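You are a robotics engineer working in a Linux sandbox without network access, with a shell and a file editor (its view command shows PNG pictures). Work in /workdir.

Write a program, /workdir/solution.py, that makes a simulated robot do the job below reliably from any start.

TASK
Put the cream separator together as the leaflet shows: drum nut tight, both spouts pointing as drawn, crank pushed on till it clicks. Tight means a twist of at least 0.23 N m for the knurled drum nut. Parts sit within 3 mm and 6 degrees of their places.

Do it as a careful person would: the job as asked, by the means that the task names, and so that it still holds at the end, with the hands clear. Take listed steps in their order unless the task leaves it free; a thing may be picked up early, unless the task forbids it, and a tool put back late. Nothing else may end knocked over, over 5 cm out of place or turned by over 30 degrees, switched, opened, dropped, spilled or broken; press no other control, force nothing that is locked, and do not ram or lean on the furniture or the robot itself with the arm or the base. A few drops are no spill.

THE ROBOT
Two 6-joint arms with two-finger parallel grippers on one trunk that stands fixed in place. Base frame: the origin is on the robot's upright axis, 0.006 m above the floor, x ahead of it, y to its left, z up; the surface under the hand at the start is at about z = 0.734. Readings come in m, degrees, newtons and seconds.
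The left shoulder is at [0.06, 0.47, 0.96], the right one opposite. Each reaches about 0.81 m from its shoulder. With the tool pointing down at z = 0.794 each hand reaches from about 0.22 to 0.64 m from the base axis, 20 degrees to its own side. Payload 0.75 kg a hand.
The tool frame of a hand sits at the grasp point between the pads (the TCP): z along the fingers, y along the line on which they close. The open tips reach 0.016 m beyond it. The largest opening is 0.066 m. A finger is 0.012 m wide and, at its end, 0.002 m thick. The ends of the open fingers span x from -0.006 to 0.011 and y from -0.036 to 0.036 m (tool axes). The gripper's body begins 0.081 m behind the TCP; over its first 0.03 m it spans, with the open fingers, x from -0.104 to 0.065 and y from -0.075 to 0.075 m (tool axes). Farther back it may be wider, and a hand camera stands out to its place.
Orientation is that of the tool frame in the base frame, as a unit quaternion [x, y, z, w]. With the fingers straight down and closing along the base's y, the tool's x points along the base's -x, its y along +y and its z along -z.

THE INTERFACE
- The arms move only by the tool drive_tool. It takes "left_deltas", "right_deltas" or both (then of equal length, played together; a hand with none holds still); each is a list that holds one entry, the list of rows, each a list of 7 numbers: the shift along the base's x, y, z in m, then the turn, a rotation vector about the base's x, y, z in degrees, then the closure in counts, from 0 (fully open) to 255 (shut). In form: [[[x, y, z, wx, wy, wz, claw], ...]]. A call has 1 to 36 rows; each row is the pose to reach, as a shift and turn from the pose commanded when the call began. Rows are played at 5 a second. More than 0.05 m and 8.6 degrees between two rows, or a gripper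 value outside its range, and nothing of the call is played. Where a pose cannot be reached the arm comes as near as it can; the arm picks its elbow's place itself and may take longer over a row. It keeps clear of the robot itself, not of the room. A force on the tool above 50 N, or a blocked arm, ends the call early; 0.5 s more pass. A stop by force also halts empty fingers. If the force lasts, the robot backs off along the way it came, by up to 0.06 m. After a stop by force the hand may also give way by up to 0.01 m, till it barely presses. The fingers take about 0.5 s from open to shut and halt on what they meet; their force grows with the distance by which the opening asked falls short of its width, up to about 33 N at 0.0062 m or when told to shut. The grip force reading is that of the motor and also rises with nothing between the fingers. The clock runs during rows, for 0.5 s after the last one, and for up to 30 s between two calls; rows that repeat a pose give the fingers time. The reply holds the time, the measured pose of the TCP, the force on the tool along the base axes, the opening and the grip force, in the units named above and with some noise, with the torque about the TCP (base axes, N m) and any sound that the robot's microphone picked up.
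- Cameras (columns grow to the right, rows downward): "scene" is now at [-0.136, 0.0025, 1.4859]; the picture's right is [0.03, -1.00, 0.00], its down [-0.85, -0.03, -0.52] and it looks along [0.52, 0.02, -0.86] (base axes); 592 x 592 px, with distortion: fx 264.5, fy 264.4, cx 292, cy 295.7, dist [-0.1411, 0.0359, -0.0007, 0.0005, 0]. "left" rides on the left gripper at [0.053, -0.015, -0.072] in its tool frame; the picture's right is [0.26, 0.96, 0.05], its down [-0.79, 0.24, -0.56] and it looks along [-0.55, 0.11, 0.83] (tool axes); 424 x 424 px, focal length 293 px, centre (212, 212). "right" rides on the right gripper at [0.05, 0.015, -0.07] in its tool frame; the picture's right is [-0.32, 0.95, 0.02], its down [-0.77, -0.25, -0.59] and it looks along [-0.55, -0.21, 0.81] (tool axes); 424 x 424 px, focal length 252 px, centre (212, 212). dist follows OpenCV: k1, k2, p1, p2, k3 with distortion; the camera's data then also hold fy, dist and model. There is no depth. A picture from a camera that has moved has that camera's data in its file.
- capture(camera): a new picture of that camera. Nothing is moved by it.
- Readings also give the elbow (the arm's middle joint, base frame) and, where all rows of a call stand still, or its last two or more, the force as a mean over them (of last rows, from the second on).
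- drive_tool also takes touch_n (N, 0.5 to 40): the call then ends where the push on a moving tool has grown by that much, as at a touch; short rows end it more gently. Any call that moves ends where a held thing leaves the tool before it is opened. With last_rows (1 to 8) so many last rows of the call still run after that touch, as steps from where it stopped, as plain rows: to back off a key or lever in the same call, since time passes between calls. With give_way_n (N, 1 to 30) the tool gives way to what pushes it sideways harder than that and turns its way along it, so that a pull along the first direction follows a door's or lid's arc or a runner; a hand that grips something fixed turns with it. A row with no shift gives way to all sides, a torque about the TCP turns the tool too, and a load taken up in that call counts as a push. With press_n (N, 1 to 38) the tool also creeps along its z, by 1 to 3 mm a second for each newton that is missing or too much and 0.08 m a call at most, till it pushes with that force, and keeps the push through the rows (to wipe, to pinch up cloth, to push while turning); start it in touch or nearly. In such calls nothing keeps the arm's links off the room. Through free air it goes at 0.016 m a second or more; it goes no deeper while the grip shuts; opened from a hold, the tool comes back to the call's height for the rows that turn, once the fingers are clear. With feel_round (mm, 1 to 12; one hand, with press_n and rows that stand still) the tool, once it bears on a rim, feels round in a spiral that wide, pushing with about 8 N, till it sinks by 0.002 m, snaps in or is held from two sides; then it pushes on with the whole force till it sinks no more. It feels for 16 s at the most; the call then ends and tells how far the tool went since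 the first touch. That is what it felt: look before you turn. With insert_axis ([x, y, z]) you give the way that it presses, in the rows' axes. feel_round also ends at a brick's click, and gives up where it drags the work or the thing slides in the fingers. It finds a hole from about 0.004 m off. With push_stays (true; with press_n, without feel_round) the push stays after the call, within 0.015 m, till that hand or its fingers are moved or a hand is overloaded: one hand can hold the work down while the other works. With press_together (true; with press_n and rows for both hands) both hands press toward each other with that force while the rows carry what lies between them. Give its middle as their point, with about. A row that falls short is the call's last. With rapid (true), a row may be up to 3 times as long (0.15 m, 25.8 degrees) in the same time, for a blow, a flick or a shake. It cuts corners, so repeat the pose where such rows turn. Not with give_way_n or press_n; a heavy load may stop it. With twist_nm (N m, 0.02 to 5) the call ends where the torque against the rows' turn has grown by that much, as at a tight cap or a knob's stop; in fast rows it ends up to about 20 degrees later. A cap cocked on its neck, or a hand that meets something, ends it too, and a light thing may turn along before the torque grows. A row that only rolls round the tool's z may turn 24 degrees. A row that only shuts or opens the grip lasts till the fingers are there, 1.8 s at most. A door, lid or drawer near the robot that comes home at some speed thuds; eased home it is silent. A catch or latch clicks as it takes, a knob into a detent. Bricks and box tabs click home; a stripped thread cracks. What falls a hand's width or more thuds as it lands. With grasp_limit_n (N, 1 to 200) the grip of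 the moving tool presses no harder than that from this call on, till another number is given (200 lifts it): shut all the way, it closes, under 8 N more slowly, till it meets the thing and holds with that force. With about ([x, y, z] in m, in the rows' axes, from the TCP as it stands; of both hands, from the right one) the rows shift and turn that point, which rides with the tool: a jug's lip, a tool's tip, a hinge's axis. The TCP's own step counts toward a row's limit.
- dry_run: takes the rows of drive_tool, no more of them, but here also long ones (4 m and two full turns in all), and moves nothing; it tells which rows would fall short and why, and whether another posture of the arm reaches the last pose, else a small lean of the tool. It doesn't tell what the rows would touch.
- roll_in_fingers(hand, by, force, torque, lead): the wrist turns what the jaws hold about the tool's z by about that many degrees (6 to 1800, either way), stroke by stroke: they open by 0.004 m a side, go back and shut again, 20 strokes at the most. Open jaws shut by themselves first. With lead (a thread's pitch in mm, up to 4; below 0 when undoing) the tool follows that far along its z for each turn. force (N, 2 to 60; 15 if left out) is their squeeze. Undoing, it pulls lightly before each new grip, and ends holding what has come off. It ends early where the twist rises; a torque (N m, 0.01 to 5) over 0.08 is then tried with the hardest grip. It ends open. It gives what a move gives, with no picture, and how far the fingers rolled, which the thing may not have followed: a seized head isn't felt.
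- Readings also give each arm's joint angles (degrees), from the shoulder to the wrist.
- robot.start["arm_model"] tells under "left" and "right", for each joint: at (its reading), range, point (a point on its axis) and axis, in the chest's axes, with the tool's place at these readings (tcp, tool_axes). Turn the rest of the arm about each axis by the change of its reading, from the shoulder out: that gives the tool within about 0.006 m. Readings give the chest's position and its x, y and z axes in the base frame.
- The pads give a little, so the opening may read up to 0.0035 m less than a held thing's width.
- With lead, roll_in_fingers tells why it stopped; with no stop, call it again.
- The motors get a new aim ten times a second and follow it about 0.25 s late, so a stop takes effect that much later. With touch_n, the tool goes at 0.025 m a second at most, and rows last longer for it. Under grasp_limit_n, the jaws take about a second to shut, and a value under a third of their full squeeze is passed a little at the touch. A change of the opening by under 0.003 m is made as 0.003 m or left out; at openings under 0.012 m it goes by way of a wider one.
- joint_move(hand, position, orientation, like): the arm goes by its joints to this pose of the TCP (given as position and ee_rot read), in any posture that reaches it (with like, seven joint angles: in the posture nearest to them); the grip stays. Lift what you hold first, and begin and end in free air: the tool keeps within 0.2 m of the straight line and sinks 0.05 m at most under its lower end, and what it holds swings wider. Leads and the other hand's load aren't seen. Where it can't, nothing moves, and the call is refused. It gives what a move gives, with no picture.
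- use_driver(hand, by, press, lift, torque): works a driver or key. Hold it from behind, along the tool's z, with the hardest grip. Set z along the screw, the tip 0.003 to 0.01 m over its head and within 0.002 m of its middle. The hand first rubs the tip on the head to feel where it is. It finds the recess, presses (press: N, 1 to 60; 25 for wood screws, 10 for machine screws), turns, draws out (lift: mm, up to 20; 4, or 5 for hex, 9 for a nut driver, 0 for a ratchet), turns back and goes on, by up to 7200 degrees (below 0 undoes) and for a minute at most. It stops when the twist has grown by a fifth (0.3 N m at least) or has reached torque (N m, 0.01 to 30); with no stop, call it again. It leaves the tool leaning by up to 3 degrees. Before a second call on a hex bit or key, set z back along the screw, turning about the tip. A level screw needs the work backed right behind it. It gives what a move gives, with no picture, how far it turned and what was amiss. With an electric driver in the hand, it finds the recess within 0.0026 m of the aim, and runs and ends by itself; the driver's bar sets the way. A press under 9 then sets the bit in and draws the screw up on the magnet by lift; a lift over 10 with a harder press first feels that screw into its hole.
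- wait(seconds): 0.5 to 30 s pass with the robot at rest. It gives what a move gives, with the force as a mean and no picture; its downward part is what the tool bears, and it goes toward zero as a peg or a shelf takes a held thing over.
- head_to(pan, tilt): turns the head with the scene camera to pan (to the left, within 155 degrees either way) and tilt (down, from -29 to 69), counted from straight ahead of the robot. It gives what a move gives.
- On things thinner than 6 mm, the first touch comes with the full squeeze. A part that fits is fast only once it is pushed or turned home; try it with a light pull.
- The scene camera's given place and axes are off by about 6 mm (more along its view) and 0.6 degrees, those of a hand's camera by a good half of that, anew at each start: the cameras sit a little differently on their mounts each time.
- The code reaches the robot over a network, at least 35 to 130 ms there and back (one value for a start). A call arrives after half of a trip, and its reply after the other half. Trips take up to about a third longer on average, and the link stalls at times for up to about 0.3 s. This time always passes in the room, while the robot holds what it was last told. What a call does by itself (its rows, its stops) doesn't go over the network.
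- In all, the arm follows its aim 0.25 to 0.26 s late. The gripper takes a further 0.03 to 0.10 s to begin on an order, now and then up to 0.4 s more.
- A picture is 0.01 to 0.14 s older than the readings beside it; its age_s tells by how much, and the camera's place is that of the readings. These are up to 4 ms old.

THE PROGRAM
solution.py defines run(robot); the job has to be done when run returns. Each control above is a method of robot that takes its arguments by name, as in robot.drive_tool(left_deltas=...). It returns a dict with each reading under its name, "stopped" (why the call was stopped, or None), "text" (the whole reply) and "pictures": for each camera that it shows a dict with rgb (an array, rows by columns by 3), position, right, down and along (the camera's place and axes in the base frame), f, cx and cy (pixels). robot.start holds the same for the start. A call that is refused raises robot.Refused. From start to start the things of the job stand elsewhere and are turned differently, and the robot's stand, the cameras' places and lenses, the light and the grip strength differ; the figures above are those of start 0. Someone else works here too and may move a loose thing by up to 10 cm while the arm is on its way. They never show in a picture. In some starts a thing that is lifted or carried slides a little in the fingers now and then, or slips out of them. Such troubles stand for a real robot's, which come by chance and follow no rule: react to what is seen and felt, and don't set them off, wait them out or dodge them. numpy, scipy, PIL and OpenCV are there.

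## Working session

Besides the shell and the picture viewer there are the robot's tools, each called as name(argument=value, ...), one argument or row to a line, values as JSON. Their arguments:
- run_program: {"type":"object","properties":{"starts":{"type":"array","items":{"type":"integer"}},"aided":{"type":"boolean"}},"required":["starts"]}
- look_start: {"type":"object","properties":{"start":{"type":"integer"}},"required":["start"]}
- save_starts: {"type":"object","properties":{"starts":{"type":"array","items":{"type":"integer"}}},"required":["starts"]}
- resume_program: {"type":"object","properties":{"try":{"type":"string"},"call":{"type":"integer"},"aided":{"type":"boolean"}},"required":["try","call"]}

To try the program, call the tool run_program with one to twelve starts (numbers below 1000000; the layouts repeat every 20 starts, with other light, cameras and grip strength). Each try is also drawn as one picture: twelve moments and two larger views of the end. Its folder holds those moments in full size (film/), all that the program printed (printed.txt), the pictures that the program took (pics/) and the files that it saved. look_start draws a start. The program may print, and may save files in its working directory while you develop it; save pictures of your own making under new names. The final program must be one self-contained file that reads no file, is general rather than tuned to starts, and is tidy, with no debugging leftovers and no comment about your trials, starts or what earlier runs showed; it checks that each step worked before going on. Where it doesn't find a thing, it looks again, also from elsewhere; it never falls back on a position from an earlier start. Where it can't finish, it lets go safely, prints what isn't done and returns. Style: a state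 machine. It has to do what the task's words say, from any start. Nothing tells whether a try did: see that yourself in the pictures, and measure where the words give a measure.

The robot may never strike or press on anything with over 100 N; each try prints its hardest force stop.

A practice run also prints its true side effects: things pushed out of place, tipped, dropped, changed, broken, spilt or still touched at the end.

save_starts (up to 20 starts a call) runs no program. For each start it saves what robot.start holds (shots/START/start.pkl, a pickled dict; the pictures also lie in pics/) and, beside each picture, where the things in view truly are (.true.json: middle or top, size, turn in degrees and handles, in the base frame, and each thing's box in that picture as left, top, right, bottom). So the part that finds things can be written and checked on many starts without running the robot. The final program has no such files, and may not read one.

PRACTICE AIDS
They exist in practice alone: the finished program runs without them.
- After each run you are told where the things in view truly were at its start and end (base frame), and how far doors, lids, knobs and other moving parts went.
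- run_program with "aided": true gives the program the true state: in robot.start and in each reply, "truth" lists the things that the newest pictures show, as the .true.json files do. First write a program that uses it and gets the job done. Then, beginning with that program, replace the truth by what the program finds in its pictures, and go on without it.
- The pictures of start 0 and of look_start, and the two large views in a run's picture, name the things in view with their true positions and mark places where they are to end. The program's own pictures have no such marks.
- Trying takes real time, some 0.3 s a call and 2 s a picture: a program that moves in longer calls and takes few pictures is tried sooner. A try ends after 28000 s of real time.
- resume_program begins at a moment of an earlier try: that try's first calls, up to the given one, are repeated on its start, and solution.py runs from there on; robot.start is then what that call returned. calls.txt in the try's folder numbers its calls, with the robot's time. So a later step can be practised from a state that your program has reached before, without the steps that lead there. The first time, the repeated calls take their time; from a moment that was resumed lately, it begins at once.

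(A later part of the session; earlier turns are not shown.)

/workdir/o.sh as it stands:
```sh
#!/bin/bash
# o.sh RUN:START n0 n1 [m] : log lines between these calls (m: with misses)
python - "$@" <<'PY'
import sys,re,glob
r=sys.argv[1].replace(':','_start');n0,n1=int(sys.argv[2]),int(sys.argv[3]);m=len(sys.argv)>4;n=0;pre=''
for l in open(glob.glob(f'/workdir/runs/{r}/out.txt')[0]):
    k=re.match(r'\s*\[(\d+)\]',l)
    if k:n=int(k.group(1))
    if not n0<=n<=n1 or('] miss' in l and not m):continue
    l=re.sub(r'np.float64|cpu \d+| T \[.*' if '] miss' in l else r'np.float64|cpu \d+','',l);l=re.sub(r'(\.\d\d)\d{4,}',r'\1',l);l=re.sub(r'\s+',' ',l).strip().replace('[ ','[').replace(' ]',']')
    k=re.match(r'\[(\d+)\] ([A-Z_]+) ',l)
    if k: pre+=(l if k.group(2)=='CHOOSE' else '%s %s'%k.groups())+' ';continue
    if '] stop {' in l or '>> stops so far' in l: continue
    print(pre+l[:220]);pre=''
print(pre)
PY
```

View /workdir/runs/042_start203/film.png

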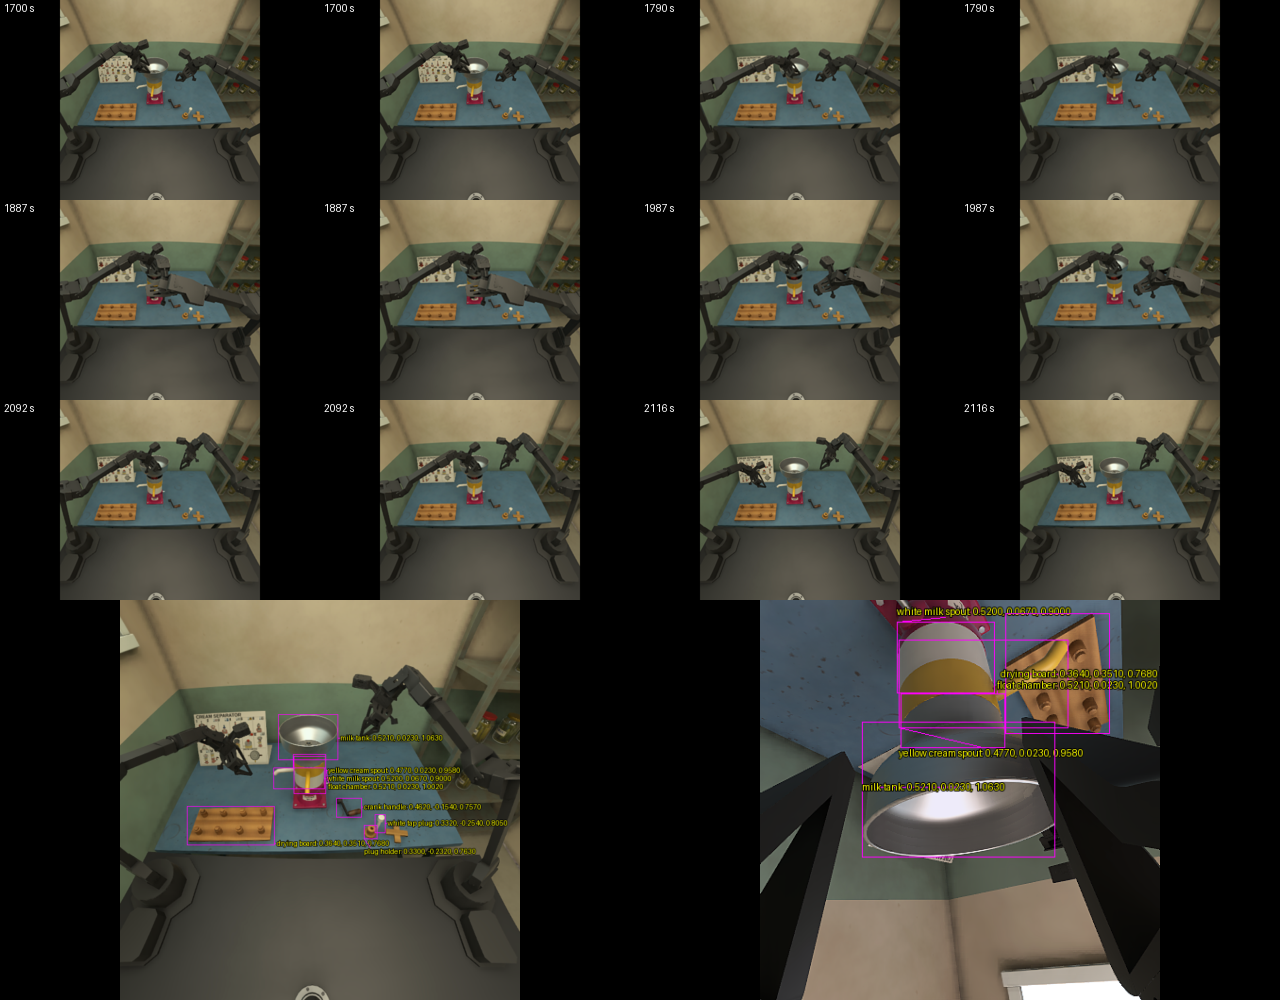

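```bash
cd /workdir && ./o.sh 043:205 0 2000 | head -150; sed -n 298,332p src/h_job.py
```

```text
[757] CHOOSE 14 cream spout 757 SEARCH find tank 78 [0.646, -0.347]
find cream spout 69 1 [0.462, -0.094]
find chamber 68 0 [0.508, 0.404]
find float 70 28 28 [0.417, -0.019]
find plug 42 23 21 [0.286, -0.145]
find crank 71 16 4 [0.495, -0.295]
find stand 71 40 37 [0.286, -0.145]
find plug 60 42 23 [0.286, -0.145]
[788] CHOOSE 14 cream spout plan 0.50 right lean 25 q [52. -39. 73. -38. 55. 82.] [59. -37. 70. 10. 32. -29.]
788 APPROACH track cream spout [790] merit 80 80 moved [0.1 -0.1 -0.1] [-0. 0. -0.4] on body
790 GRASP 798 LIFT 799 CARRY 801 ALIGN track cream spout [802] merit 75 57 74 74 75 70 moved [-0.2 0.9 1.5] [-1.6 -0.7 -0.8] on body [-180.4 -25.1 49.7]
802 LOWER 811 RELEASE [814] CHOOSE 14 cream spout plan 0.19 left lean 15 q [-58. -49. 92. -22. 43. 83.] [-48. -50. 57. -4. 69. 12.]
814 APPROACH track cream spout [817] merit 78 75 78 moved [1. -1.3 -1.7] [-0. -0. -0.6] on body
817 GRASP 824 LIFT 825 CARRY 826 ALIGN track cream spout [829, 828] merit 65 28 64 62 62 moved [4. -3.2 2.8] [-0.2 -0.6 -4.4] on body [9.9 -3.7 256.1]
829 LOWER track cream spout [836, 837] merit 65 65 moved [-0.4 -0.5 -0.] [0.4 0.1 -0.4] on body [-0.3 -1.1 208.7]
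843 RELEASE 846 VERIFY track cream spout [847, 848] merit 74 75 47 moved [-0.1 0.1 -0.1] [-0.2 -0.1 0.2] on body [-0.1 0.1 184.1]
[848] CHOOSE 15 chamber plan 0.09 left lean 15 q [-1. -49. 96. -4. 29. 7.] [-39. -51. 51. 2. 75. -10.]
848 APPROACH track chamber [850] merit 74 74 74 moved [0.5 0.7 -0.4] [-0. 0. -0.] on body
850 GRASP 856 LIFT 857 CARRY 859 ALIGN track chamber [862, 861] merit 63 21 62 62 62 61 moved [3.8 -1.3 -8.5] [1. 0.6 2.2] on body [7.8 0.1 254.5]
862 LOWER 869 RELEASE 872 VERIFY track chamber [873, 874] merit 72 71 71 45 moved [0.4 0.6 -0.2] [-0.1 0. 0.] on body [0.5 0.5 234.2]
[874] CHOOSE 16 float plan 1.58 left lean 35 q [-64. -18. 41. 38. 63. -91.] [-42. -61. 75. -6. 42. 10.]
874 APPROACH track float [877] merit 76 76 76 moved [0.3 0.5 -0.1] [0. -0. 0.] on body
877 GRASP 883 LIFT 884 CARRY 886 ALIGN track float [889, 888] merit 71 58 71 moved [1.4 -1.3 -0.4] [-0.3 -0.3 0.7] on body [-2.9 0.9 291.1]
889 LOWER track float [894, 895] merit 71 71 70 moved [0.2 -1.2 -0.1] [-0.1 -0.5 0.] on body [0.6 1. 259.7]
901 RELEASE 904 VERIFY track float [905, 906] merit 79 79 79 23 moved [-1.3 0.9 0.3] [-0.7 -0.4 -0.] on body [-1.3 1.1 239.1]
[906] CHOOSE 17 tank plan 0.91 right lean 49 q [30. -32. 67. -71. 30. 83.] [57. -50. 47. 22. 48. -44.]
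906 APPROACH track tank [908] merit 73 73 73 moved [1.5 -0.2 -0.7] [0. 0. -0.] on body
908 GRASP 915 LIFT 916 CARRY 919 ALIGN track tank [924, 921, 923] merit 84 82 83 82 81 moved [2.7 1.8 1.7] [-1.1 -2.5 -0.8] on body [1.9 -0.4 297.8]
924 LOWER 933 RELEASE 936 VERIFY track tank [937, 938] merit 75 73 74 74 36 moved [-0.3 -0.2 -0.6] [0.4 0.4 -0.] on body [-0.3 -0.2 269.7]
[938] CHOOSE 18 plug 938 CHECK_SPOUT [940] bearing {'what': 'milk spout', 'off': -0.0}
[940] CHOOSE 18 plug 940 CHECK_SPOUT [942] bearing {'what': 'cream spout', 'off': 0.2}
[942] CHOOSE 18 plug plan 0.12 left lean 26 q [-35. -63. 58. 1. 70. -18.] [-33. -59. 53. -5. 71. -4.]
942 APPROACH 943 GRASP 953 LIFT 954 CARRY 957 ALIGN track tank [962, 959, 961] merit 76 73 74 74 74 moved [1.3 0.7 0.2] [0. -0.3 -0.4] on body [0.8 -0.1 301.]
962 LOWER 970 RELEASE 973 VERIFY track tank [974, 975] merit 76 73 75 61 moved [-2.2 -0.3 -0.2] [-0.2 0.8 0.] on body [-2.4 -0.1 270.1]
[975] CHOOSE 18 plug 975 CHECK_SPOUT [977] bearing {'what': 'milk spout', 'off': 1.5}
[977] CHOOSE 18 plug 977 CHECK_SPOUT [979] bearing {'what': 'cream spout', 'off': -2.8}
[979] CHOOSE 18 plug plan 0.12 left lean 26 q [-35. -63. 58. -0. 70. -17.] [-33. -59. 53. -5. 71. -4.]
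979 APPROACH 980 GRASP 988 LIFT 989 CARRY 990 ALIGN track tank [995, 992, 994] merit 75 73 73 73 73 moved [3. -1.9 0.5] [-0.4 -0.4 2.] on body [3.6 -3.5 299.]
995 LOWER 1003 RELEASE 1006 VERIFY track tank [1007, 1008] merit 75 75 75 74 57 moved [-1.2 0.2 -0.5] [-0.1 0.8 -0.] on body [-1.3 0.3 269.8]
[1008] CHOOSE 18 plug 1008 CHECK_SPOUT [1010] bearing {'what': 'milk spout', 'off': 1.5}
[1010] CHOOSE 18 plug 1010 CHECK_SPOUT [1012] bearing {'what': 'cream spout', 'off': -2.8}
[1012] CHOOSE 18 plug plan 0.12 left lean 26 q [-35. -63. 58. 0. 70. -17.] [-33. -59. 53. -5. 71. -4.]
1012 APPROACH 1013 GRASP 1019 LIFT 1020 CARRY 1021 ALIGN track tank [1026, 1023, 1025] merit 70 70 70 moved [1. 0.5 0.6] [-0.1 -0.7 -0.] on body [0.8 0.9 297.3]
1026 LOWER 1032 RELEASE 1035 VERIFY track tank [1036, 1037] merit 74 72 75 67 moved [-0.3 -0.6 -0.6] [-0.1 0.8 0.] on body [-0.4 -0.6 269.7]
[1037] CHOOSE 18 plug 1037 CHECK_SPOUT [1039] bearing {'what': 'milk spout', 'off': 1.5}
[1039] CHOOSE 18 plug 1039 CHECK_SPOUT [1041] bearing {'what': 'cream spout', 'off': -3.3}
[1041] CHOOSE 18 plug plan 0.12 left lean 26 q [-35. -62. 58. -0. 70. -17.] [-33. -59. 53. -5. 71. -4.]
1041 APPROACH 1042 GRASP 1052 LIFT 1053 CARRY 1054 ALIGN track tank [1059, 1056, 1058] merit 74 67 73 72 moved [2.2 -1.3 2.2] [-0.4 -0.7 -1.] on body [2.8 -1.9 301.1]
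1059 LOWER 1066 RELEASE 1069 VERIFY track tank [1070, 1071] merit 76 74 76 76 73 moved [-0. -1.5 -0.4] [-0.2 0.7 -0.] on body [-0.2 -1.6 269.9]
[1071] CHOOSE 18 plug 1071 CHECK_SPOUT [1073] bearing {'what': 'milk spout', 'off': 1.5}
[1073] CHOOSE 18 plug 1073 CHECK_SPOUT [1075] bearing {'what': 'cream spout', 'off': -1.8}
[1075] CHOOSE 18 plug plan 0.12 left lean 26 q [-35. -62. 58. 0. 70. -17.] [-33. -59. 53. -5. 71. -4.]
1075 APPROACH 1076 GRASP 1082 LIFT 1083 CARRY 1084 ALIGN track tank [1089, 1086, 1088] merit 77 76 77 76 moved [-0.7 1.9 0.9] [-0.3 -0.1 -1.] on body [-2.4 2.4 299.]
1089 LOWER 1098 RELEASE 1101 VERIFY track tank [1102, 1103] merit 77 76 77 77 33 moved [-1.8 -1.3 -0.3] [-0.4 0.3 0.] on body [-2.1 -1.2 269.9]
[1103] CHOOSE 18 plug 1103 CHECK_SPOUT [1107] bearing {'what': 'milk spout', 'off': 3.5}
1107 TURN_SPOUT 1124 CHECK_SPOUT [1126] bearing {'what': 'milk spout', 'off': -0.0}
[1126] CHOOSE 18 plug 1126 CHECK_SPOUT [1130] bearing {'what': 'cream spout', 'off': -0.8}
[1130] CHOOSE 18 plug plan 0.12 left lean 26 q [-34. -62. 57. -3. 70. -11.] [-33. -59. 53. -5. 71. -4.]
1130 APPROACH 1131 GRASP 1137 LIFT 1138 CARRY 1139 ALIGN track tank [1144, 1141, 1143] merit 69 30 68 68 68 moved [3.5 -3.5 4.3] [-1.3 0.1 1.5] on body [6.4 -4.9 308.3]
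1144 LOWER 1152 RELEASE 1155 VERIFY track tank [1156, 1157] merit 77 68 74 74 74 moved [1.3 -0.7 -0.8] [-0.3 0.6 -0.] on body [1.3 -0.9 269.4]
[1157] CHOOSE 18 plug 1157 CHECK_SPOUT [1159] bearing {'what': 'milk spout', 'off': 2.0}
[1159] CHOOSE 18 plug 1159 CHECK_SPOUT [1161] bearing {'what': 'cream spout', 'off': 0.7}
[1161] CHOOSE 18 plug plan 0.16 left lean 35 q [-69. -32. 54. -2. 33. 2.] [-44. -63. 58. -1. 61. 1.]
1161 APPROACH wall 778 calls 1161


    def approach(self):
        """Brings the hand before the part and checks that it is still there."""
        arm, part, world = self.arm, self.part, self.world
        if arm.claw:
            arm.fingers(WIDEST)
        self.travel(arm, arm.joints((part.pose @ self.plan.hold).shifted(self.plan.side * APPROACH)))
        if part.place == "askew":
            return self.grasp
        views, was = [self.picture(arm)], part.pose
        sigma = doubt((5, 5, 1.5), (0, 0, 4 * (part.kind in UNROUND or was.axis[2] < 0.5)))
        least = SURE if self.tries["find the " + STEPS[self.done]] > 2 else 0.45
        if world.track(part, views, sigma, world.scatter(part, views, Pose(was.p), sigma)) < least:
            part.pose, part.place = was, "lost"
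            return self.search
        return self.grasp if np.linalg.norm(part.pose.p - was.p) < 0.008 else self.choose

    def grasp(self):
        arm, part, hold = self.arm, self.part, self.plan.hold
        tool = part.pose @ hold
        self.advance(tool)
        self.pinch()
        del self.tries["find the " + STEPS[self.done]]
        self.source = resting(part.pose) if part.place == "table" else self.seats(self.done, self.planner)[0]._replace(pose=part.pose)
        arm.load, arm.hold, part.place = part, arm.tool().inv() @ part.pose, "hand"
        arm.hold.p[1] = hold.inv().p[1]
        self.retreat = tool.shifted(self.source.out * self.source.rise)
        return self.press if self.plugged() else self.lift

    def lift(self):
        self.arm.line(self.retreat, 0.006, False)
        if np.linalg.norm(self.arm.tool().p - self.retreat.p) > 0.018:
            raise Stopped(f"the {self.part.kind} doesn't come free")
        self.retreat = None
        return self.carry
```

```bash
cd /workdir && cp -r src old/src43 && sed -n 50,100p src/a_head.py && cat src/b_arm.py
```

```text
def heading(v):
    return float(np.degrees(np.arctan2(v[1], v[0])))


def wrap(degrees):
    return (degrees + 180.0) % 360.0 - 180.0


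class Pose:
    """A rigid transform; products and shifts also work on arrays of them."""

    def __init__(self, p=(0, 0, 0), R=None):
        self.p = np.array(p, float)
        self.R = np.eye(3) if R is None else np.array(R, float)

    def __matmul__(self, other):
        return Pose(self.p + (self.R @ other.p[..., None])[..., 0], self.R @ other.R)

    def __getitem__(self, k):
        return Pose(self.p[k], self.R[k])

    def __call__(self, points):
        return np.asarray(points, float) @ self.R.T + self.p

    def local(self, points):
        return (np.asarray(points, float) - self.p) @ self.R

    def inv(self):
        return Pose(-self.R.T @ self.p, self.R.T)

    def shifted(self, by):
        return Pose(self.p + by, self.R)

    def turned(self, R, about=None):
        about = self.p if about is None else about
        return Pose(about + R @ (self.p - about), R @ self.R)

    def towards(self, other, share):
        return Pose(self.p + share * (other.p - self.p), spin(share * rotvec(other.R @ self.R.T)) @ self.R)

    def angle(self, other):
        return float(np.degrees(np.arccos(np.clip((np.trace(self.R.T @ other.R) - 1) / 2, -1, 1))))

    @property
    def axis(self):
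        return self.R[..., 2]


# ---------------------------------------------------------------- arms

class Stopped(Exception):
    """A move ended early, or a step did not work."""


WIDEST = 0.066
SIGHT = np.array([0, -0.1, 1])  # in a hand camera's frame: the middle of what the open fingers leave free
# Cross-sections of a finger in mm: along the tool's z, from and to along x, from and to outward of the pad.
FINGER = np.array([(-81, -21, 21, 4, 26), (-60, -29, 29, 5, 26), (-47, -24, 30, 4, 25), (-35, -19, 21, 3, 22),
                   (0, -7, 14, 0, 7), (16, -6, 11.5, 0, 2)])


def finger_spheres():
    spheres = []
    for z in (15, 12.5, 9.5, 6, 2, -3, -9, -17, -27, -39, -53, -69):
        x0, x1, y0, y1 = (np.interp(z, FINGER[:, 0], column) for column in FINGER.T[1:])
        r = (y1 - y0) / 2
        spheres += [(x, y0 + r, z, r) for x in np.linspace(x0 + r, x1 - r, int((x1 - x0) / (r + 2)) + 1)]
    return np.array(spheres) * MM


FINGER_SPHERES = finger_spheres()
# The rail and its edges, the camera, the housing and the wrist.
GRIPPER_SPHERES = np.array([*product((-6.5, 6.5), range(-60, 61, 20), [-95.5], [15.5]),
                            *product((-16.5, 16.5), range(-70, 71, 20), (-86, -105), [6]),
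                            (54, 17, -82, 15.5), (34, 8, -87, 9), (-80, 0, -116, 31), (-48, 0, -116, 25),
                            (0, 0, -125, 36), (0, 0, -150, 40), (0, 0, -175, 36)]) * MM


class Arm:
    """One arm: kinematics, its calibration, and moves that allow for sag and joint friction."""

    AXES = (Z, Y, Y, X, Y, X)
    # Likely size of the errors: shift and tilt of the base, joint offsets, shift and turn of the camera.
    DOUBT = np.r_[[3 * MM] * 3, np.radians([0.2, 0.2, 0.9, 0.5, 0.5, 2, 2, 2]),
                  2.5 * MM, 2.5 * MM, 4 * MM, np.radians([0.3] * 3)]
    LIMITS = np.radians([(-168, -170, 16, -165, 14, -168), (168, -10, 160, 165, 122, 168)])
    SPARE = np.radians([5, 1.2, 9, 8, 3, 5])
    WEIGHTS = np.array([7.8, 7.8, 8.8])  # N: upper arm, forearm, hand
    GIVE = np.radians([0.3, 0.28, 0.17, 0.8, 0.33, 1.2])  # of each joint, per N m

    def __init__(self, robot, side):
        self.robot, self.side = robot, side
        self.sign = 1 if side == "left" else -1
        model = robot.start["arm_model"][side]
        chest = np.array(robot.start["chest position"])
        points = np.array([model["point"][1], model["point"][3], model["point"][5], model["tcp"]]) + chest
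        self.shoulder = points[0]
        self.links = np.linalg.norm(np.diff(points, axis=0), axis=1)
        tool = Pose(points[3], Rotation.from_matrix(np.transpose(model["tool_axes"])).as_matrix())
        self.mount = tool.inv() @ camera_pose(robot.start["pictures"][side])
        self.errors = np.zeros(17)
        self.lag, self.lag_doubt = np.zeros((6, 2)), np.tile(np.diag(np.radians([0.3, 0.08]) ** 2), (6, 1, 1))
        self.claw, self.load, self.hold = 0, None, Pose()
        self.read(robot.start)
        self.aim, self.adrift, self.sliding = self.q, True, np.zeros(6)

    def imagined(self, opening, load=None, hold=None):
        """A copy to plan with."""
        arm = copy(self)
        arm.opening, arm.load, arm.hold = opening, load, hold
        return arm

    def frames(self, q):
        """The frame after each joint, and last the tool's."""
        frame, out = Pose(self.shoulder), []
        for axis, value, length in zip(self.AXES, q, (0, 0, self.links[0], self.links[1], 0, 0)):
            frame = frame @ Pose(X * length, spin(axis * value))
            out.append(frame)
        return out + [frame @ Pose(X * self.links[2], turn(Y, 90))]

    def forward(self, q):
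        return self.frames(q)[-1]

    def inverse(self, pose):
        """The posture with the elbow up and the wrist bent forward."""
        upper, fore, hand = self.links
        x, y, z = np.moveaxis(pose.p - hand * pose.axis - self.shoulder, -1, 0)
        bend = np.arccos(np.clip((x * x + y * y + z * z - upper ** 2 - fore ** 2) / (2 * upper * fore), -1, 1))
        lift = np.arctan2(z, np.hypot(x, y)) + np.arctan2(fore * np.sin(bend), upper + fore * np.cos(bend))
        waist, slope = np.arctan2(y, x), (bend - lift)[..., None]
        out = np.stack([np.cos(waist), np.sin(waist), 0 * waist], axis=-1)
        along, aside, under = ((axis[..., None] * pose.R).sum(-2) for axis in (
            out * np.cos(slope) - Z * np.sin(slope), out[..., [1, 0, 2]] * [-1, 1, 1], -out * np.sin(slope) - Z * np.cos(slope)))
        return np.stack([waist, -lift, bend, np.arctan2(aside[..., 2], under[..., 2]),
                         np.arccos(np.clip(along[..., 2], -1, 1)), np.arctan2(along[..., 1], -along[..., 0])], axis=-1)

    def base(self):
        return Pose().turned(spin([*self.errors[3:5], 0]), self.shoulder).shifted(self.errors[:3])

    def tool(self, q=None):
        """Where the tool truly is at these joint readings."""
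        return self.base() @ self.forward((self.q if q is None else q) + self.errors[5:11])

    def joints(self, pose):
        """The joint readings at which the tool truly has this pose."""
        return self.inverse(self.base().inv() @ pose) - self.errors[5:11]

    def eye(self):
        return self.mount @ Pose(self.errors[11:14], spin(self.errors[14:]))

    def jacobian(self, q, point):
        """How a point that rides on the tool shifts and turns with each joint."""
        frames = self.frames(q + self.errors[5:11])[:6]
        axes = np.array([frame.R @ axis for frame, axis in zip(frames, self.AXES)])
        return np.hstack([np.cross(axes, point - np.array([frame.p for frame in frames])), axes]).T

    def eye_jacobian(self, q):
        """How the camera shifts and turns with each of the errors."""
        lens = self.forward(q + self.errors[5:11]) @ self.eye()
        jacobian = np.zeros((6, 17))
        jacobian[:3, :3], jacobian[:3, 11:14], jacobian[3:, 14:] = np.eye(3), lens.R, lens.R
        jacobian[:, 3:5] = np.hstack([np.cross([X, Y], lens.p - self.shoulder), [X, Y]]).T
        jacobian[:, 5:11] = self.jacobian(q, lens.p)
        return jacobian

    def gaze(self, target, bearing, dip, distance, cant=0.0):
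        """The tool's pose in which its camera has the target between the open fingers."""
        sight = turn(Z, bearing) @ turn(Y, dip) @ X
        R = turn(Z, bearing) @ turn(Y, dip + 123)
        R = turn(sight, cant) @ between(R @ self.mount.R @ SIGHT, sight) @ R
        return Pose(target - sight * distance - R @ self.mount.p, R)

    def rest(self):
        return self.inverse(Pose(self.shoulder + [0.2, 0, 0.19], turn(Y, 180)))

    def reaches(self, path):
        return ((path > self.LIMITS[0] - self.SPARE) & (path < self.LIMITS[1] + self.SPARE)).all()

    def strain(self, q):
        """How awkward a posture is: 0 well inside the joints' ranges, infinite outside them."""
        room = np.degrees(np.minimum(q - self.LIMITS[0], self.LIMITS[1] - q))
        cost = np.maximum(0, 1 - room / [10, 5, 30, 60, 15, 20]) ** 2 @ [1, 1, 3, 1, 1, 1]
        return cost + np.where(room.min(-1) < 0, np.inf, 0)

    def spheres(self, q, opening):
        """Spheres that cover the fingers, the gripper and the arm's links."""
        frames = self.frames(q + self.errors[5:11])
        fingers = FINGER_SPHERES + [0, opening / 2, 0, 0]
        hand = np.vstack([fingers, fingers * [1, -1, 1, 1], GRIPPER_SPHERES * [1, -self.sign, 1, 1]])
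        links = np.vstack([np.linspace(frames[4].p, frames[2].p, 10), np.linspace(frames[2].p, frames[1].p, 6)[1:3]])
        return self.base()(np.vstack([frames[6](hand[:, :3]), links])), np.r_[hand[:, 3], np.full(len(links), 0.042)]

    def band(self, q):
        """Sag and friction: the middle and the half width of the range in which each joint rests beside its aim."""
        frames = self.frames(q)
        centres = np.array([(frames[1].p + frames[2].p) / 2, (frames[2].p + frames[4].p) / 2, frames[6]([-0.02, 0, -0.1])])
        shoulder, elbow, roll = (self.WEIGHTS[j - 1:] @ np.cross(Z, centres[j - 1:] - frames[j].p) @ frames[j].R @ axis
                                 for j, axis in ((1, Y), (2, Y), (3, X)))
        return self.lag + np.radians([[0, 0.5 + 0.115 * shoulder, 0.1 * elbow, 0.6 * roll, 0, 0],
                                      [0.16, 0.55 + 0.075 * shoulder, 0.4, 0.2, 0.2, 0.2]]).T

    def learn(self, travel):
        """Kalman update of each joint's band from where it has come to rest."""
        self.lag_doubt += np.radians([0.06, 0.005]) ** 2 * np.eye(2) + (travel * np.array([0.012, 0.002])) ** 2 * np.eye(2)
        for j, (middle, half) in enumerate(self.band(self.q)):
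            lag = self.q[j] - self.aim[j] - middle
            if abs(self.sliding[j]) < 1 and abs(lag) > half:
                self.sliding[j] = -np.sign(lag)
            if abs(self.sliding[j]) == 1:
                row = np.array([1, -self.sliding[j]])
                gain = self.lag_doubt[j] @ row / (row @ self.lag_doubt[j] @ row + np.radians(0.03) ** 2)
                self.lag[j] += gain * (lag + self.sliding[j] * half)
                self.lag_doubt[j] -= np.outer(gain, row @ self.lag_doubt[j])

    def read(self, reply):
        self.reply = reply
        self.q = self.inverse(Pose(reply[self.side + "_position"], Rotation.from_quat(reply[self.side + "_ee_rot"]).as_matrix()))
        self.opening = reply[self.side + "_opening"]
        if self.load:
            self.load.pose = self.tool() @ self.hold

    def reset(self, q):
        """Goes to q by an absolute command, after which the motors' aim is known."""
        pose = self.forward(q)
        self.read(self.robot.joint_move(hand=self.side, position=pose.p.tolist(),
                                        orientation=Rotation.from_matrix(pose.R).as_quat().tolist()))
        self.aim, self.adrift = q, False
        self.lag[:, 0] = 0
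        self.feel_friction()

    def feel_friction(self):
        middle, half = self.band(self.q).T
        self.sliding = np.clip((self.aim + middle - self.q) / half, -1, 1)

    def send(self, aims, **options):
        """Plays these aims of the motors; returns False if the robot ended the move early."""
        poses = [self.forward(self.aim)]
        for aim in map(self.forward, aims):
            last = poses[-1]
            count = int(max(np.linalg.norm(aim.p - last.p) / 0.048, aim.angle(last) / 8.3)) + 1
            poses += [last.towards(aim, (k + 1) / count) for k in range(count)]
        for k in range(0, len(poses) - 1, 36):
            rows = [[*(pose.p - poses[k].p).tolist(), *np.degrees(rotvec(pose.R @ poses[k].R.T)).tolist(), self.claw]
                    for pose in poses[k + 1:k + 37]]
            self.read(self.robot.drive_tool(**{self.side + "_deltas": [rows]}, **options))
            if self.reply["stopped"] or "out of reach" in self.reply["text"]:
                note(kind="stop", text=self.reply["text"].split("time_s")[0], stopped=self.reply["stopped"])
                self.aim, self.adrift, self.sliding = self.q - self.band(self.q)[:, 0], True, np.zeros(6)
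                self.lag_doubt[:, 0, 0] += np.radians(1) ** 2
                return False
        self.aim = aims[-1]
        return True

    def follow(self, path, free=True, **options):
        """Moves through these postures. In free air, the lag at the end is learnt from."""
        aims, first, last = [], self.q, self.q
        for q in path:
            self.sliding = np.clip(self.sliding + (q - last) / np.radians(0.04), -1, 1)
            middle, half = self.band(q).T
            aims.append(q - middle + self.sliding * half)
            last = q
        if not self.send(aims + aims[-1:], **options):
            raise Stopped(self.reply["stopped"] or "out of reach")
        if free:
            self.learn(abs(self.q - first).max())

    def sweep(self, postures, pace=0.03):
        """Moves by the joints through a few postures, starting and ending gently."""
        path = []
        for a, b in zip([self.q, *postures], postures):
            share = np.linspace(0, 1, int(1.5 * self.way(a, b) / pace) + 2)[1:]
            path += [a + (b - a) * s * s * (3 - 2 * s) for s in share]
        self.follow(path)

    def way(self, a, b):
        return float(np.linalg.norm((a - b) * [0.55, 0.5, 0.35, 0.2, 0.22, 0.2]))

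    def easiest(self, goal, onward):
        """The goal, or a pose that leans slightly from it and so spares the big joints a needless reversal."""
        q = self.joints(goal)
        needless = (self.joints(goal.shifted(onward * MM)) - q) * self.sliding > np.radians(-0.02)
        jacobian = self.jacobian(q, goal(self.hold.p) if self.load else goal.p) * np.repeat([1, 0.04], 3)[:, None]
        options = []
        for still in ([], [1], [2], [1, 2]):
            change, moving = np.zeros(6), np.setdiff1d(range(6), still)
            change[still] = (self.q - q)[still]
            change[moving] = np.linalg.lstsq(jacobian[:, moving], -jacobian @ change, rcond=None)[0]
            reverses = needless & ((q + change - self.q) * self.sliding < -1e-6)
            options.append((np.linalg.norm(jacobian @ change) + reverses @ [0, 0.8, 0.4, 0, 0, 0] * MM, q + change))
        return self.tool(min(options, key=lambda option: option[0])[1])

    def line(self, goal, pace=0.012, free=True, **options):
        """Moves the tool straight to a pose."""
        tool = self.tool()
        count = int(max(np.linalg.norm(goal.p - tool.p) / pace, goal.angle(tool) / 5)) + 1
        path = np.array([self.joints(tool.towards(goal, (k + 1) / count)) for k in range(count)])
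        if not self.reaches(path):
            raise Stopped("out of reach")
        self.follow(path, free, **options)

    def settle(self, goal, onward, within, pace=0.012):
        """One step of a straight approach, with corrections. Returns False if something holds the tool back."""
        point, misses, lag = self.hold.p if self.load else np.zeros(3), [], self.lag.copy()
        for slack in (1, 1.2, 1.5, 2, 2):
            self.line(self.easiest(goal, onward), pace)
            note(kind="miss", arm=self, goal=goal)
            miss = self.tool()(point) - goal(point)
            ahead = miss @ onward
            if np.linalg.norm(miss - onward * max(ahead, 0.35 * ahead)) < within * slack:
                break
            goal = goal.shifted(onward * max(ahead, 0))
            misses.append(miss - onward * max(ahead, 0))
            if len(misses) > 1 and np.linalg.norm(sum(misses)) > 9 * MM and misses[-1] @ misses[-2] > 0.7 * misses[-2] @ misses[-2]:
                self.lag = lag
                return False
        return True

    def twist(self, tool, centre, degrees, pace, torque):
        """Turns the tool clockwise about an upright axis. Returns False if the torque stopped it."""
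        turns = np.linspace(0, degrees, int(degrees / pace) + 2)[1:]
        try:
            self.follow([self.joints(tool.turned(turn(Z, -by), centre)) for by in turns], False, twist_nm=torque)
        except Stopped as reason:
            if "torque" not in str(reason):
                raise
            return False
        return True

    def push(self, tool, force):
        """Aims so far beyond this pose that the soft joints press the load on with this force."""
        q = self.joints(tool)
        self.sliding = np.clip((self.joints(tool.shifted(unit(force) * 0.01)) - q) / np.radians(1), -1, 1)
        middle, half = self.band(q).T
        aim = q - middle + self.sliding * half + self.GIVE * (force @ self.jacobian(q, self.load.pose.p)[:3])
        if not self.send([*np.linspace(self.aim, aim, int(self.way(self.aim, aim) / 0.008) + 3)[1:], aim]):
            raise Stopped(self.reply["stopped"] or "out of reach")

    def relax(self):
        self.push(self.tool(), np.zeros(3))

    def fingers(self, opening, force=200):
        self.claw = int(np.clip(round(255 * (1 - opening / WIDEST)), 0, 255))
        self.send([self.aim] * 3, grasp_limit_n=force)


def camera_pose(picture):
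    axes = np.transpose([picture["right"], picture["down"], picture["along"]])
    return Pose(picture["position"], Rotation.from_matrix(axes).as_matrix())
```

```bash
cd /workdir && cat src/f_plan.py
```

```text
# ---------------------------------------------------------------- planning

# How a part is held, in mm of its own frame: the radius of the wall that is pinched (0: held across), the width
# between the pads, the heights between which they bear, the height of the lowest fingertip, the wall's flare,
# and how far the tips may reach beyond the part's axis.
Grip = namedtuple("Grip", "wall width band tips flare beyond", defaults=(0, 99))
GRIPS = {
    "ring": Grip(35.3, 7.3, (0, 4), -2.5),
    "carrier": Grip(0, 21.2, (19, 63), 40),
    "disc": Grip(0, 58, (0, 3), -8.5),
    "top disc": Grip(0, 29.6, (19, 30), 19.3),
    "cover": Grip(0, 41, (68, 78), 68.8),
    "nut": Grip(0, 30.6, (0, 13), 2.5),
    "milk spout": Grip(59.6, 4.7, (50, 70), 57.5),
    "cream spout": Grip(59.6, 4.7, (26, 56), 39),
    "chamber": Grip(60.1, 3.8, (10, 42), 25),
    "float": Grip(0, 48, (0, 20.5), 10.5),
    "tank": Grip(97.9, 3, (46, 93), 70, 6),
    "plug": Grip(0, 24.2, (88, 105), 86, beyond=9.5),
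    "crank": Grip(0, 7, (-6.3, 6.3), -7),
}
LEANS = (0, 15, 25, 35, 42, 49, 55, 61, 68, -30, -45, -60)
# Lean, roll and sideways shift in mm: holds for a part that cannot be got at squarely.
MAKESHIFTS = [(lean, -11 * side, 3 * side) for lean in range(33, 62, 3) for side in (1, -1)]
MAKESHIFT = 4  # what such a hold costs; it is not steady enough for a close fit
PAD = np.array(list(product(np.linspace(-6, 11.5, 15), [0], np.arange(-14, 16.1, 0.5)))) * MM
PADS = np.array([3, 0, 7]) * MM  # where the pads bear, in the tool's frame
NOTCH = 5  # degrees between neighbouring holds
APPROACH, LIFT, MARGIN = 0.055, 0.045, 0.02
STRIDES = Pose(*zip(*product(unit(list(product((0, -1, 1), (0, -1, 1), (1, 0.1)))) * 0.015, [turn(Z, yaw) for yaw in (0, -6, 6)])))
# hold: the tool in the part's frame; side: the direction from which the hand comes to the part.
Plan = namedtuple("Plan", "cost arm hold goal side", defaults=(None,) * 4)
# A place for a part, the way out of it, how far out the part hovers and its close fit begins, and the height below
# which the fingertips must not go.
Goal = namedtuple("Goal", "pose out rise entry floor")


@lru_cache(None)
def holds(kind, scale):
    """The ways to hold a part: for each its cost, the tool's poses all round it in its frame, and whether they are alike."""
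    grip, size, ways = GRIPS[kind], MM * scale, []
    stances = [(lean, 0, 0) for lean in LEANS] + MAKESHIFTS * (not grip.wall and kind not in ("disc", "crank"))
    for (lean, roll, aside), side, tips in product(stances, (1, -1) if grip.wall else (1,), {grip.tips, max(grip.tips, 0.1)}):
        tool = Pose(R=turn(Y, 180 - lean))
        tool = tool.shifted(Z * (tips * size - tool(PAD)[:, 2].min()))
        points = tool(PAD)
        bearing = points[(points[:, 2] > grip.band[0] * size) & (points[:, 2] < grip.band[1] * size)].mean(0)
        bearing[0] += np.sign(lean) * max(0, (np.sign(lean) * (points - bearing)[:, 0]).max() - grip.beyond * size)
        tool = tool.turned(turn(X, -side * grip.flare) @ turn(tool.axis, roll), bearing)
        tool = tool.shifted([-bearing[0], side * grip.wall * size + aside * MM, 0])
        cost = 0.15 * ((lean - 10) / 35) ** 2 + 0.3 * (tips - grip.tips) + MAKESHIFT * bool(roll)
        if kind == "crank":
            ways.append((cost, beside_hub(tool, size), False))
        else:
            ways.append((cost, all_round(Z) @ tool, kind not in SPOUTS))
    if kind in SPOUTS:
        outlet = SHAPES[kind][1].frame
        place = Pose(outlet(Z * 26 * MM) * scale, between(X, outlet.axis))
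        for lean, flip in product((-20, 0, 20, 35, 50), (0, 180)):
            ways.append((3.0, place @ all_round(X) @ Pose(R=turn(Y, 180 + lean) @ turn(Z, flip)) @ Pose(-PADS), False))
    return ways


def all_round(axis):
    return Pose(R=[turn(axis, degrees) for degrees in range(0, 360, NOTCH)])


def beside_hub(tool, size):
    """The tool on the crank's arm, from either face and either way round, as near the hub as the fingers allow."""
    tools = Pose(R=[turn(X, face) @ turn(Z, way) for face, way in product((0, 180), repeat=2)]) @ tool
    for k in range(4):
        x, _, z = tools[k](PAD * [1.15, 1, 1]).T
        tools.p[k] += [(np.sqrt(np.maximum((16 * size) ** 2 - z * z, 0)) - x).max(), -18.1 * size, 0]
    return tools


def girth(part, hold):
    """The part's width between the pads."""
    by_pipe = part.kind in SPOUTS and hold(PADS)[0] > 0.075 * part.scale
    return (17 if by_pipe else GRIPS[part.kind].width) * MM * part.scale


def gape(part, hold):
    """The opening with which the fingers come to a part and leave it."""
    return min(WIDEST, girth(part, hold) + (0.009 if part.kind == "ring" else 0.014))


def backed(tool, distance=APPROACH):
    return tool.shifted(-tool.axis * distance)


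def resting(pose, floor=-np.inf):
    return Goal(pose, Z, LIFT, 0, floor)


class Berth:
    """What it costs one arm to hold a part in one way at some places: a row for each place, a column for each hold.
    An entry begins as a lower bound and is refined when it matters."""

    def __init__(self, planner, part, ends, arm, way):
        self.planner, self.part, self.ends, self.arm = planner, part, ends, arm
        self.base_cost, self.hold, self.alike = way
        self.checks, self.choice = Counter(), {}

    @cached_property
    def tools(self):
        """For each place: the tool at the part, with the part drawn out, and backed off the part in three directions."""
        stations = []
        for pose, out, rise, _, floor in self.ends:
            tool = pose @ self.hold
            tips = tool.p[:, 2] + (tool.R[:, 2] @ PAD.T).min(1)
            low = tool.shifted(np.maximum(0, floor - tips)[:, None] * Z)
            up = Z - tool.R[..., 1] * tool.R[:, 2:, 1]
            stations.append([low, tool.shifted(out * rise)] + [low.shifted(unit(k * up - tool.axis) * APPROACH) for k in (0, 1, 20)])
        return stations

    @cached_property
    def postures(self):
        return np.array([[self.arm.joints(tool) for tool in tools] for tools in self.tools])

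    @cached_property
    def costs(self):
        strains = self.arm.strain(self.postures)
        drops = np.array([tools[0].p[:, 2] - (end.pose @ self.hold).p[:, 2] for tools, end in zip(self.tools, self.ends)])
        return np.maximum(strains[:, :2].max(1), strains[:, 2:].min(1)) + 0.05 * self.postures[:, 0, :, 5] ** 2 + 100 * drops + self.base_cost

    def side(self, end, k):
        return unit(self.tools[end][self.choice[end, k]].p[k] - self.tools[end][0].p[k])

    def refine(self, end, k):
        """Adds, at the first call, the cost of coming near things and, at the second, that of being shut in."""
        planner, arm, part, hold, q = self.planner, self.arm, self.part, self.hold[k], self.postures[end, :, k]
        things = planner.standing(part) + [part.at(self.ends[end].pose)]

        def crowding(postures):
            return planner.crowding(arm, postures, gape(part, hold), things)

        self.checks[end, k] += 1
        if self.checks[end, k] == 1:
            near, best = crowding(q[:2]), (np.inf, 2)
            for station, penalty in ((2, 0), (3, 0.3), (4, 0.7)):
                if penalty < best[0] and near + arm.strain(q[station]) < np.inf:
                    best = min(best, (penalty + crowding([q[station]]) + crowding([0.6 * q[0] + 0.4 * q[station]]) / 2, station))
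            self.costs[end, k] += near + best[0]
            self.choice[end, k] = best[1]
        elif not (planner.climb(arm.imagined(WIDEST), q[self.choice[end, k]])
                  and planner.climb(arm.imagined(girth(part, hold), part, hold.inv()), q[1])):
            self.costs[end, k] = np.inf

    def plans(self, goal):
        """Yields ever closer lower bounds of the cost of bringing the part from here to there, and at last the plan."""
        yield Plan(2 * self.base_cost)
        yield Plan(goal.costs.min() + self.base_cost)
        while True:
            total = goal.costs + (self.costs.min() if self.alike else self.costs.min(0))
            end, k = np.unravel_index(total.argmin(), total.shape)
            start, j = np.unravel_index(self.costs.argmin(), self.costs.shape) if self.alike else (self.costs[:, k].argmin(), k)
            yield Plan(total.min())
            berth, entry = min((goal, (end, k)), (self, (start, j)), key=lambda option: option[0].checks[option[1]])
            if berth.checks[entry] == 2:
                break
            berth.refine(*entry)
        place = goal.ends[end]._replace(pose=goal.ends[end].pose @ self.hold[k] @ self.hold[j].inv())
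        yield Plan(total.min(), self.arm, self.hold[j], place, self.side(start, j))


def transfer(sources, goals, limit=np.inf):
    """The cheapest way for one hand to bring a part from its berths here to its berths there."""
    for plan in merge(*(sources[way].plans(goals[way]) for way in goals), key=lambda plan: plan.cost):
        if plan.cost >= limit:
            return Plan(limit)
        if plan.arm:
            return plan


def effort(berths):
    """The cost of the best hold at these berths."""
    return transfer(berths, berths).cost / 2


class Planner:
    """Chooses hands, grips, viewpoints and ways that keep clear of everything."""

    def __init__(self, world):
        self.world = world

    def other(self, arm):
        return self.world.arms[arm is self.world.arms[0]]

    def gaps(self, centres, radii, parts):
        gap = centres[:, 2] - self.world.table
        beyond = radii + 3.2 * MARGIN
        near = (cdist([part.pose.p for part in parts], centres) - beyond).min(1) < [REACH[part.kind] for part in parts]
        for part in (*self.world.room, *compress(parts, near)):
            gap = np.minimum(gap, part.distance(centres, beyond))
        return gap - radii

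    def standing(self, but=None):
        return [part for part in self.world.parts if part.place not in ("hand", "lost") and part is not but]

    def crowding(self, arm, postures, opening, parts):
        """What it costs to come near things in these postures; infinite where something would be touched."""
        cost = 0.0
        for q in postures:
            centres, radii = arm.spheres(q, opening)
            gap = self.gaps(centres, radii, parts)
            if gap.min() < 0:
                return np.inf
            finger = np.arange(len(radii)) < 2 * len(FINGER_SPHERES)
            near = np.maximum(0, 1 - gap / np.where(finger, 0.006 + radii / 2, 0.024)) ** 2
            cost += near[finger].max() + 4 * near[~finger].max()
        return cost

    def berths(self, part, ends):
        return {(k, arm): Berth(self, part, ends, arm, way) for k, way in enumerate(holds(part.kind, part.scale))
                for arm in self.world.arms if way[0] < MAKESHIFT or not ends[0].entry}

    def stroke(self, nut):
        """The hand that can turn the nut farthest at one go, and its holds from the first to the last, clockwise."""
        best = (0, None, [])
        for arm, (cost, hold, _) in product(self.world.arms, holds(nut.kind, nut.scale)):
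            hold = hold[::10 // NOTCH]
            q, back = arm.joints(nut.pose @ hold), arm.joints(backed(nut.pose @ hold))
            strains = np.maximum(arm.strain(q), arm.strain(back))
            easy = strains < min(strains.min() + 1, 2.5)
            easy[easy] = [self.crowding(arm, [posture], gape(nut, hold[0]), self.standing(nut)) < 2 for posture in q[easy]]
            for first in np.flatnonzero(easy):
                run = [first]
                while len(run) < 19 and easy[run[-1] - 1] and abs(q[run[-1] - 1] - q[run[-1]]).max() < 0.5:
                    run.append(run[-1] - 1)
                merit = (len(run) - 1) / (1 + 3 * cost) - arm.strain(q[run]).mean()
                best = max(best, (merit, arm, [hold[k] for k in run]), key=lambda option: option[0])
        return best[1:]

    def fork(self, spout, seat):
        """The best way to get a seated spout's pipe between the fingers and swing it round to this seat."""
        best = Plan(np.inf)
        place = Pose(spout.solids[1].frame(Z * 45 * MM) * spout.scale)
        for arm, roll, lean, flip in product(self.world.arms, range(-30, 31, 15), range(20, 81, 15), (0, 180)):
            hold = place @ Pose(R=turn(X, roll) @ turn(Y, 180 + lean) @ turn(Z, flip)) @ Pose(-PADS)
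            cost = abs(roll) / 30
            for pose in (spout.pose, seat.pose):
                q = np.array([arm.joints(pose @ hold), arm.joints(backed(pose @ hold))])
                cost += arm.strain(q).max() + self.crowding(arm, q, WIDEST, self.standing(spout) + [spout.at(pose)])
            best = min(best, Plan(cost, arm, hold, seat, -(spout.pose @ hold).axis), key=lambda plan: plan.cost)
        return best

    def spots(self, part):
        """Poses in which the part would stand free on the table, the handiest first."""
        world, shape = self.world, part.at(Pose()).surface(0.02)
        others, (low, high) = self.standing(part) + world.room, world.bench.solids[0].ends[:, :2]
        places = [world.bench.pose([*xy, 0])[:2] for xy in product(*(np.arange(a + 0.08, b - 0.08, 0.035) for a, b in zip(low, high)))]
        places.sort(key=lambda xy: np.linalg.norm((xy - world.one("body").pose.p[:2] * [0.6, 0.5]) * [0.7, 1]))
        model = part if part.kind == "crank" and part.place == "table" else world.models(part.kind, True)[-1]
        for xy, yaw in product(places, range(0, 360, 30) if part.kind in (*UNROUND, "plug") else [0]):
            pose = Pose([*xy, model.pose.p[2]], turn(Z, yaw) @ model.pose.R)
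            points = pose(shape)
            if all(other.distance(points + Z * up, 0.03).min() > 0.018 for up in (0, 0.06, 0.12, 0.2) for other in others):
                yield pose

    def relay(self, part, sources, later, goals, limit=np.inf):
        """The cheapest transfer to a spot on the table from which the later planner can take the part to a goal."""
        best, tried = Plan(limit), 0
        here, there = effort(sources), effort(goals)
        for spot in self.spots(part) if here + there < limit else ():
            second = transfer(later.berths(part, [resting(spot)]), goals, best.cost - here)
            if second.arm:
                first = transfer(sources, self.berths(part, [resting(spot, self.world.table + 0.2 * MM)]), best.cost - second.cost)
                best = first._replace(cost=first.cost + second.cost) if first.arm else best
            tried += best.cost < np.inf
            if tried > 20 * (best.cost - here - there):
                break
        return best

    def clearance(self, arm, q):
        centres, radii = arm.spheres(q, arm.opening)
        if arm.load:
            points = arm.load.at(arm.tool(q) @ arm.hold).surface(0.02)
            centres, radii = np.vstack([centres, points]), np.r_[radii, np.full(len(points), 0.002)]
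        gap = self.gaps(centres, radii, self.standing(arm.load)).min()
        return min(gap, self.apart(arm, centres, radii) - 0.02) if arm in self.world.arms else gap

    def apart(self, arm, centres, radii):
        """The distance of these spheres from the other arm and its load."""
        other = self.other(arm)
        theirs, sizes = other.spheres(other.q, other.opening)
        gap = (cdist(centres, theirs) - sizes).min(1)
        return ((np.minimum(gap, other.load.distance(centres, 0.2)) if other.load else gap) - radii).min()

    def escape(self, arm):
        """Where the hand goes to get clear of the work: straight back, or another way if that is barred."""
        tool = arm.tool()
        inward = unit((arm.shoulder - tool.p) * [1, 1, 0])
        options = []
        for rank, way in enumerate(unit([-tool.axis, Z - tool.axis, Z, 2 * Z + inward, inward - tool.axis, inward])):
            path = [arm.joints(tool.shifted(way * distance)) for distance in (0.006, 0.014, 0.028, APPROACH)]
            brushes = sum(max(0, -self.clearance(arm, q)) for q in path)
            options.append((brushes + rank * MM + (not arm.reaches(path)), tool.shifted(way * APPROACH)))
        return min(options, key=lambda option: option[0])[1]

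    def climb(self, arm, q, wanted=2 * MARGIN):
        """Postures by which the hand gains room step by step, from q out into the open; None if it is shut in."""
        path, room = [q], self.clearance(arm, q)
        while room < wanted:
            tool = arm.tool(path[-1])
            steps = arm.joints(Pose(tool.p + STRIDES.p, STRIDES.R @ tool.R))
            liking = 0.2 * STRIDES.p[:, 2] - MM * arm.strain(steps)
            enough, merit, gained, step = MARGIN + 3 * MM * max(0, len(path) - 6), -1, -1, q
            for k in np.argsort(-liking):
                if enough + liking[k] <= merit:
                    break
                gap = self.clearance(arm, steps[k])
                if min(gap, enough) + liking[k] > merit:
                    merit, gained, step = min(gap, enough) + liking[k], gap, steps[k]
            if gained < min(room - MM, 0.004) or len(path) > 24:
                return None
            path, room = path + [step], gained
        return path

    def route(self, arm, goal, wanted=MARGIN):
        """Postures through which the arm gets to the goal without touching anything, or None."""
        def exits(q):
            tool = arm.tool(q)
            inward = unit((arm.shoulder - tool.p) * [1, 1, 0])
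            shifts = [Z * up + inward * back for up, back in product((0.04, 0.12, 0.22, 0.32, 0), (0, 0.05, 0.2)) if up or back]
            shifts += [Z * up + np.cross(Z, inward) * aside for up, aside in product((0.02, 0.25), (-0.1, 0.1))] + [-0.1 * tool.axis]
            moved = [arm.joints(tool.shifted(shift)) for shift in shifts]
            return [p for p in moved if arm.strain(p) < np.inf and self.clearance(arm, p) > MARGIN]

        @lru_cache(None)
        def clear(i, j):
            steps = np.linspace(nodes[i], nodes[j], int(arm.way(nodes[i], nodes[j]) / 0.015) + 2)[1:-1]
            return all(self.clearance(arm, q) > MARGIN - 0.003 for q in [*steps[2::5], *steps])

        out, home = (self.climb(arm, q, wanted) or self.climb(arm, q, MARGIN) for q in (arm.q, goal))
        if not out or not home:
            return None
        nodes = [out[-1], home[-1], *exits(out[-1]), *exits(home[-1])]
        lengths = np.array([[arm.way(a, b) + 0.03 for a in nodes] for b in nodes])
        while True:
            before, chain = dijkstra(lengths, indices=1, return_predecessors=True)[1], [0]
            while chain[-1] > 1 or len(chain) == 1:
                chain.append(before[chain[-1]])
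            if chain[-1] < 0:
                return self.route(arm, goal, wanted + MARGIN) if wanted < 3 * MARGIN else None
            barred = next((leg for leg in zip(chain, chain[1:]) if not clear(*sorted(leg))), None)
            if not barred:
                return out[1:] + [nodes[k] for k in chain[1:-1]] + home[::-1]
            lengths[barred] = lengths[barred[::-1]] = 0

    def viewpoint(self, arm, points, distance, dip, avoid=()):
        """A posture from which the arm's camera sees most of the points, from elsewhere than the eyes to avoid."""
        target, other = points.mean(0), self.other(arm)
        theirs, sizes = other.spheres(other.q, other.opening)
        options = []
        for swing, steeper, farther in product(range(-60, 61, 20), (-12, 0, 12, 25), (1, 1.25, 1.6, 2.1)):
            tool = arm.gaze(target, heading(target - arm.shoulder) + swing, min(dip + steeper, 85), distance * farther)
            eye, q = tool(arm.mount.p), arm.joints(tool)
            stale = sum(max(0, 1 - angle(eye - target, old - target) / 35) for old in avoid)
            options.append((arm.strain(q) + (swing / 120) ** 2 + (steeper / 40) ** 2 + 2 * (farther - 1) + 2 * stale, q, eye))
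        best = (np.inf, None)
        for cost, q, eye in sorted(options, key=lambda option: option[0]):
            if cost >= best[0]:
                break
            centres, radii = arm.spheres(q, WIDEST)
            if self.clearance(arm, q) > 0.025 and self.apart(arm, centres, radii) > 0.08:
                rays, to = unit(points - eye), theirs - eye
                hidden = ((to ** 2).sum(1) - (rays @ to.T) ** 2 < sizes ** 2).any(1)
                for part in self.standing():
                    hidden |= part.hides(points, eye)
                best = min(best, (cost + 4 * hidden.mean(), q), key=lambda option: option[0])
        return best[1]
```

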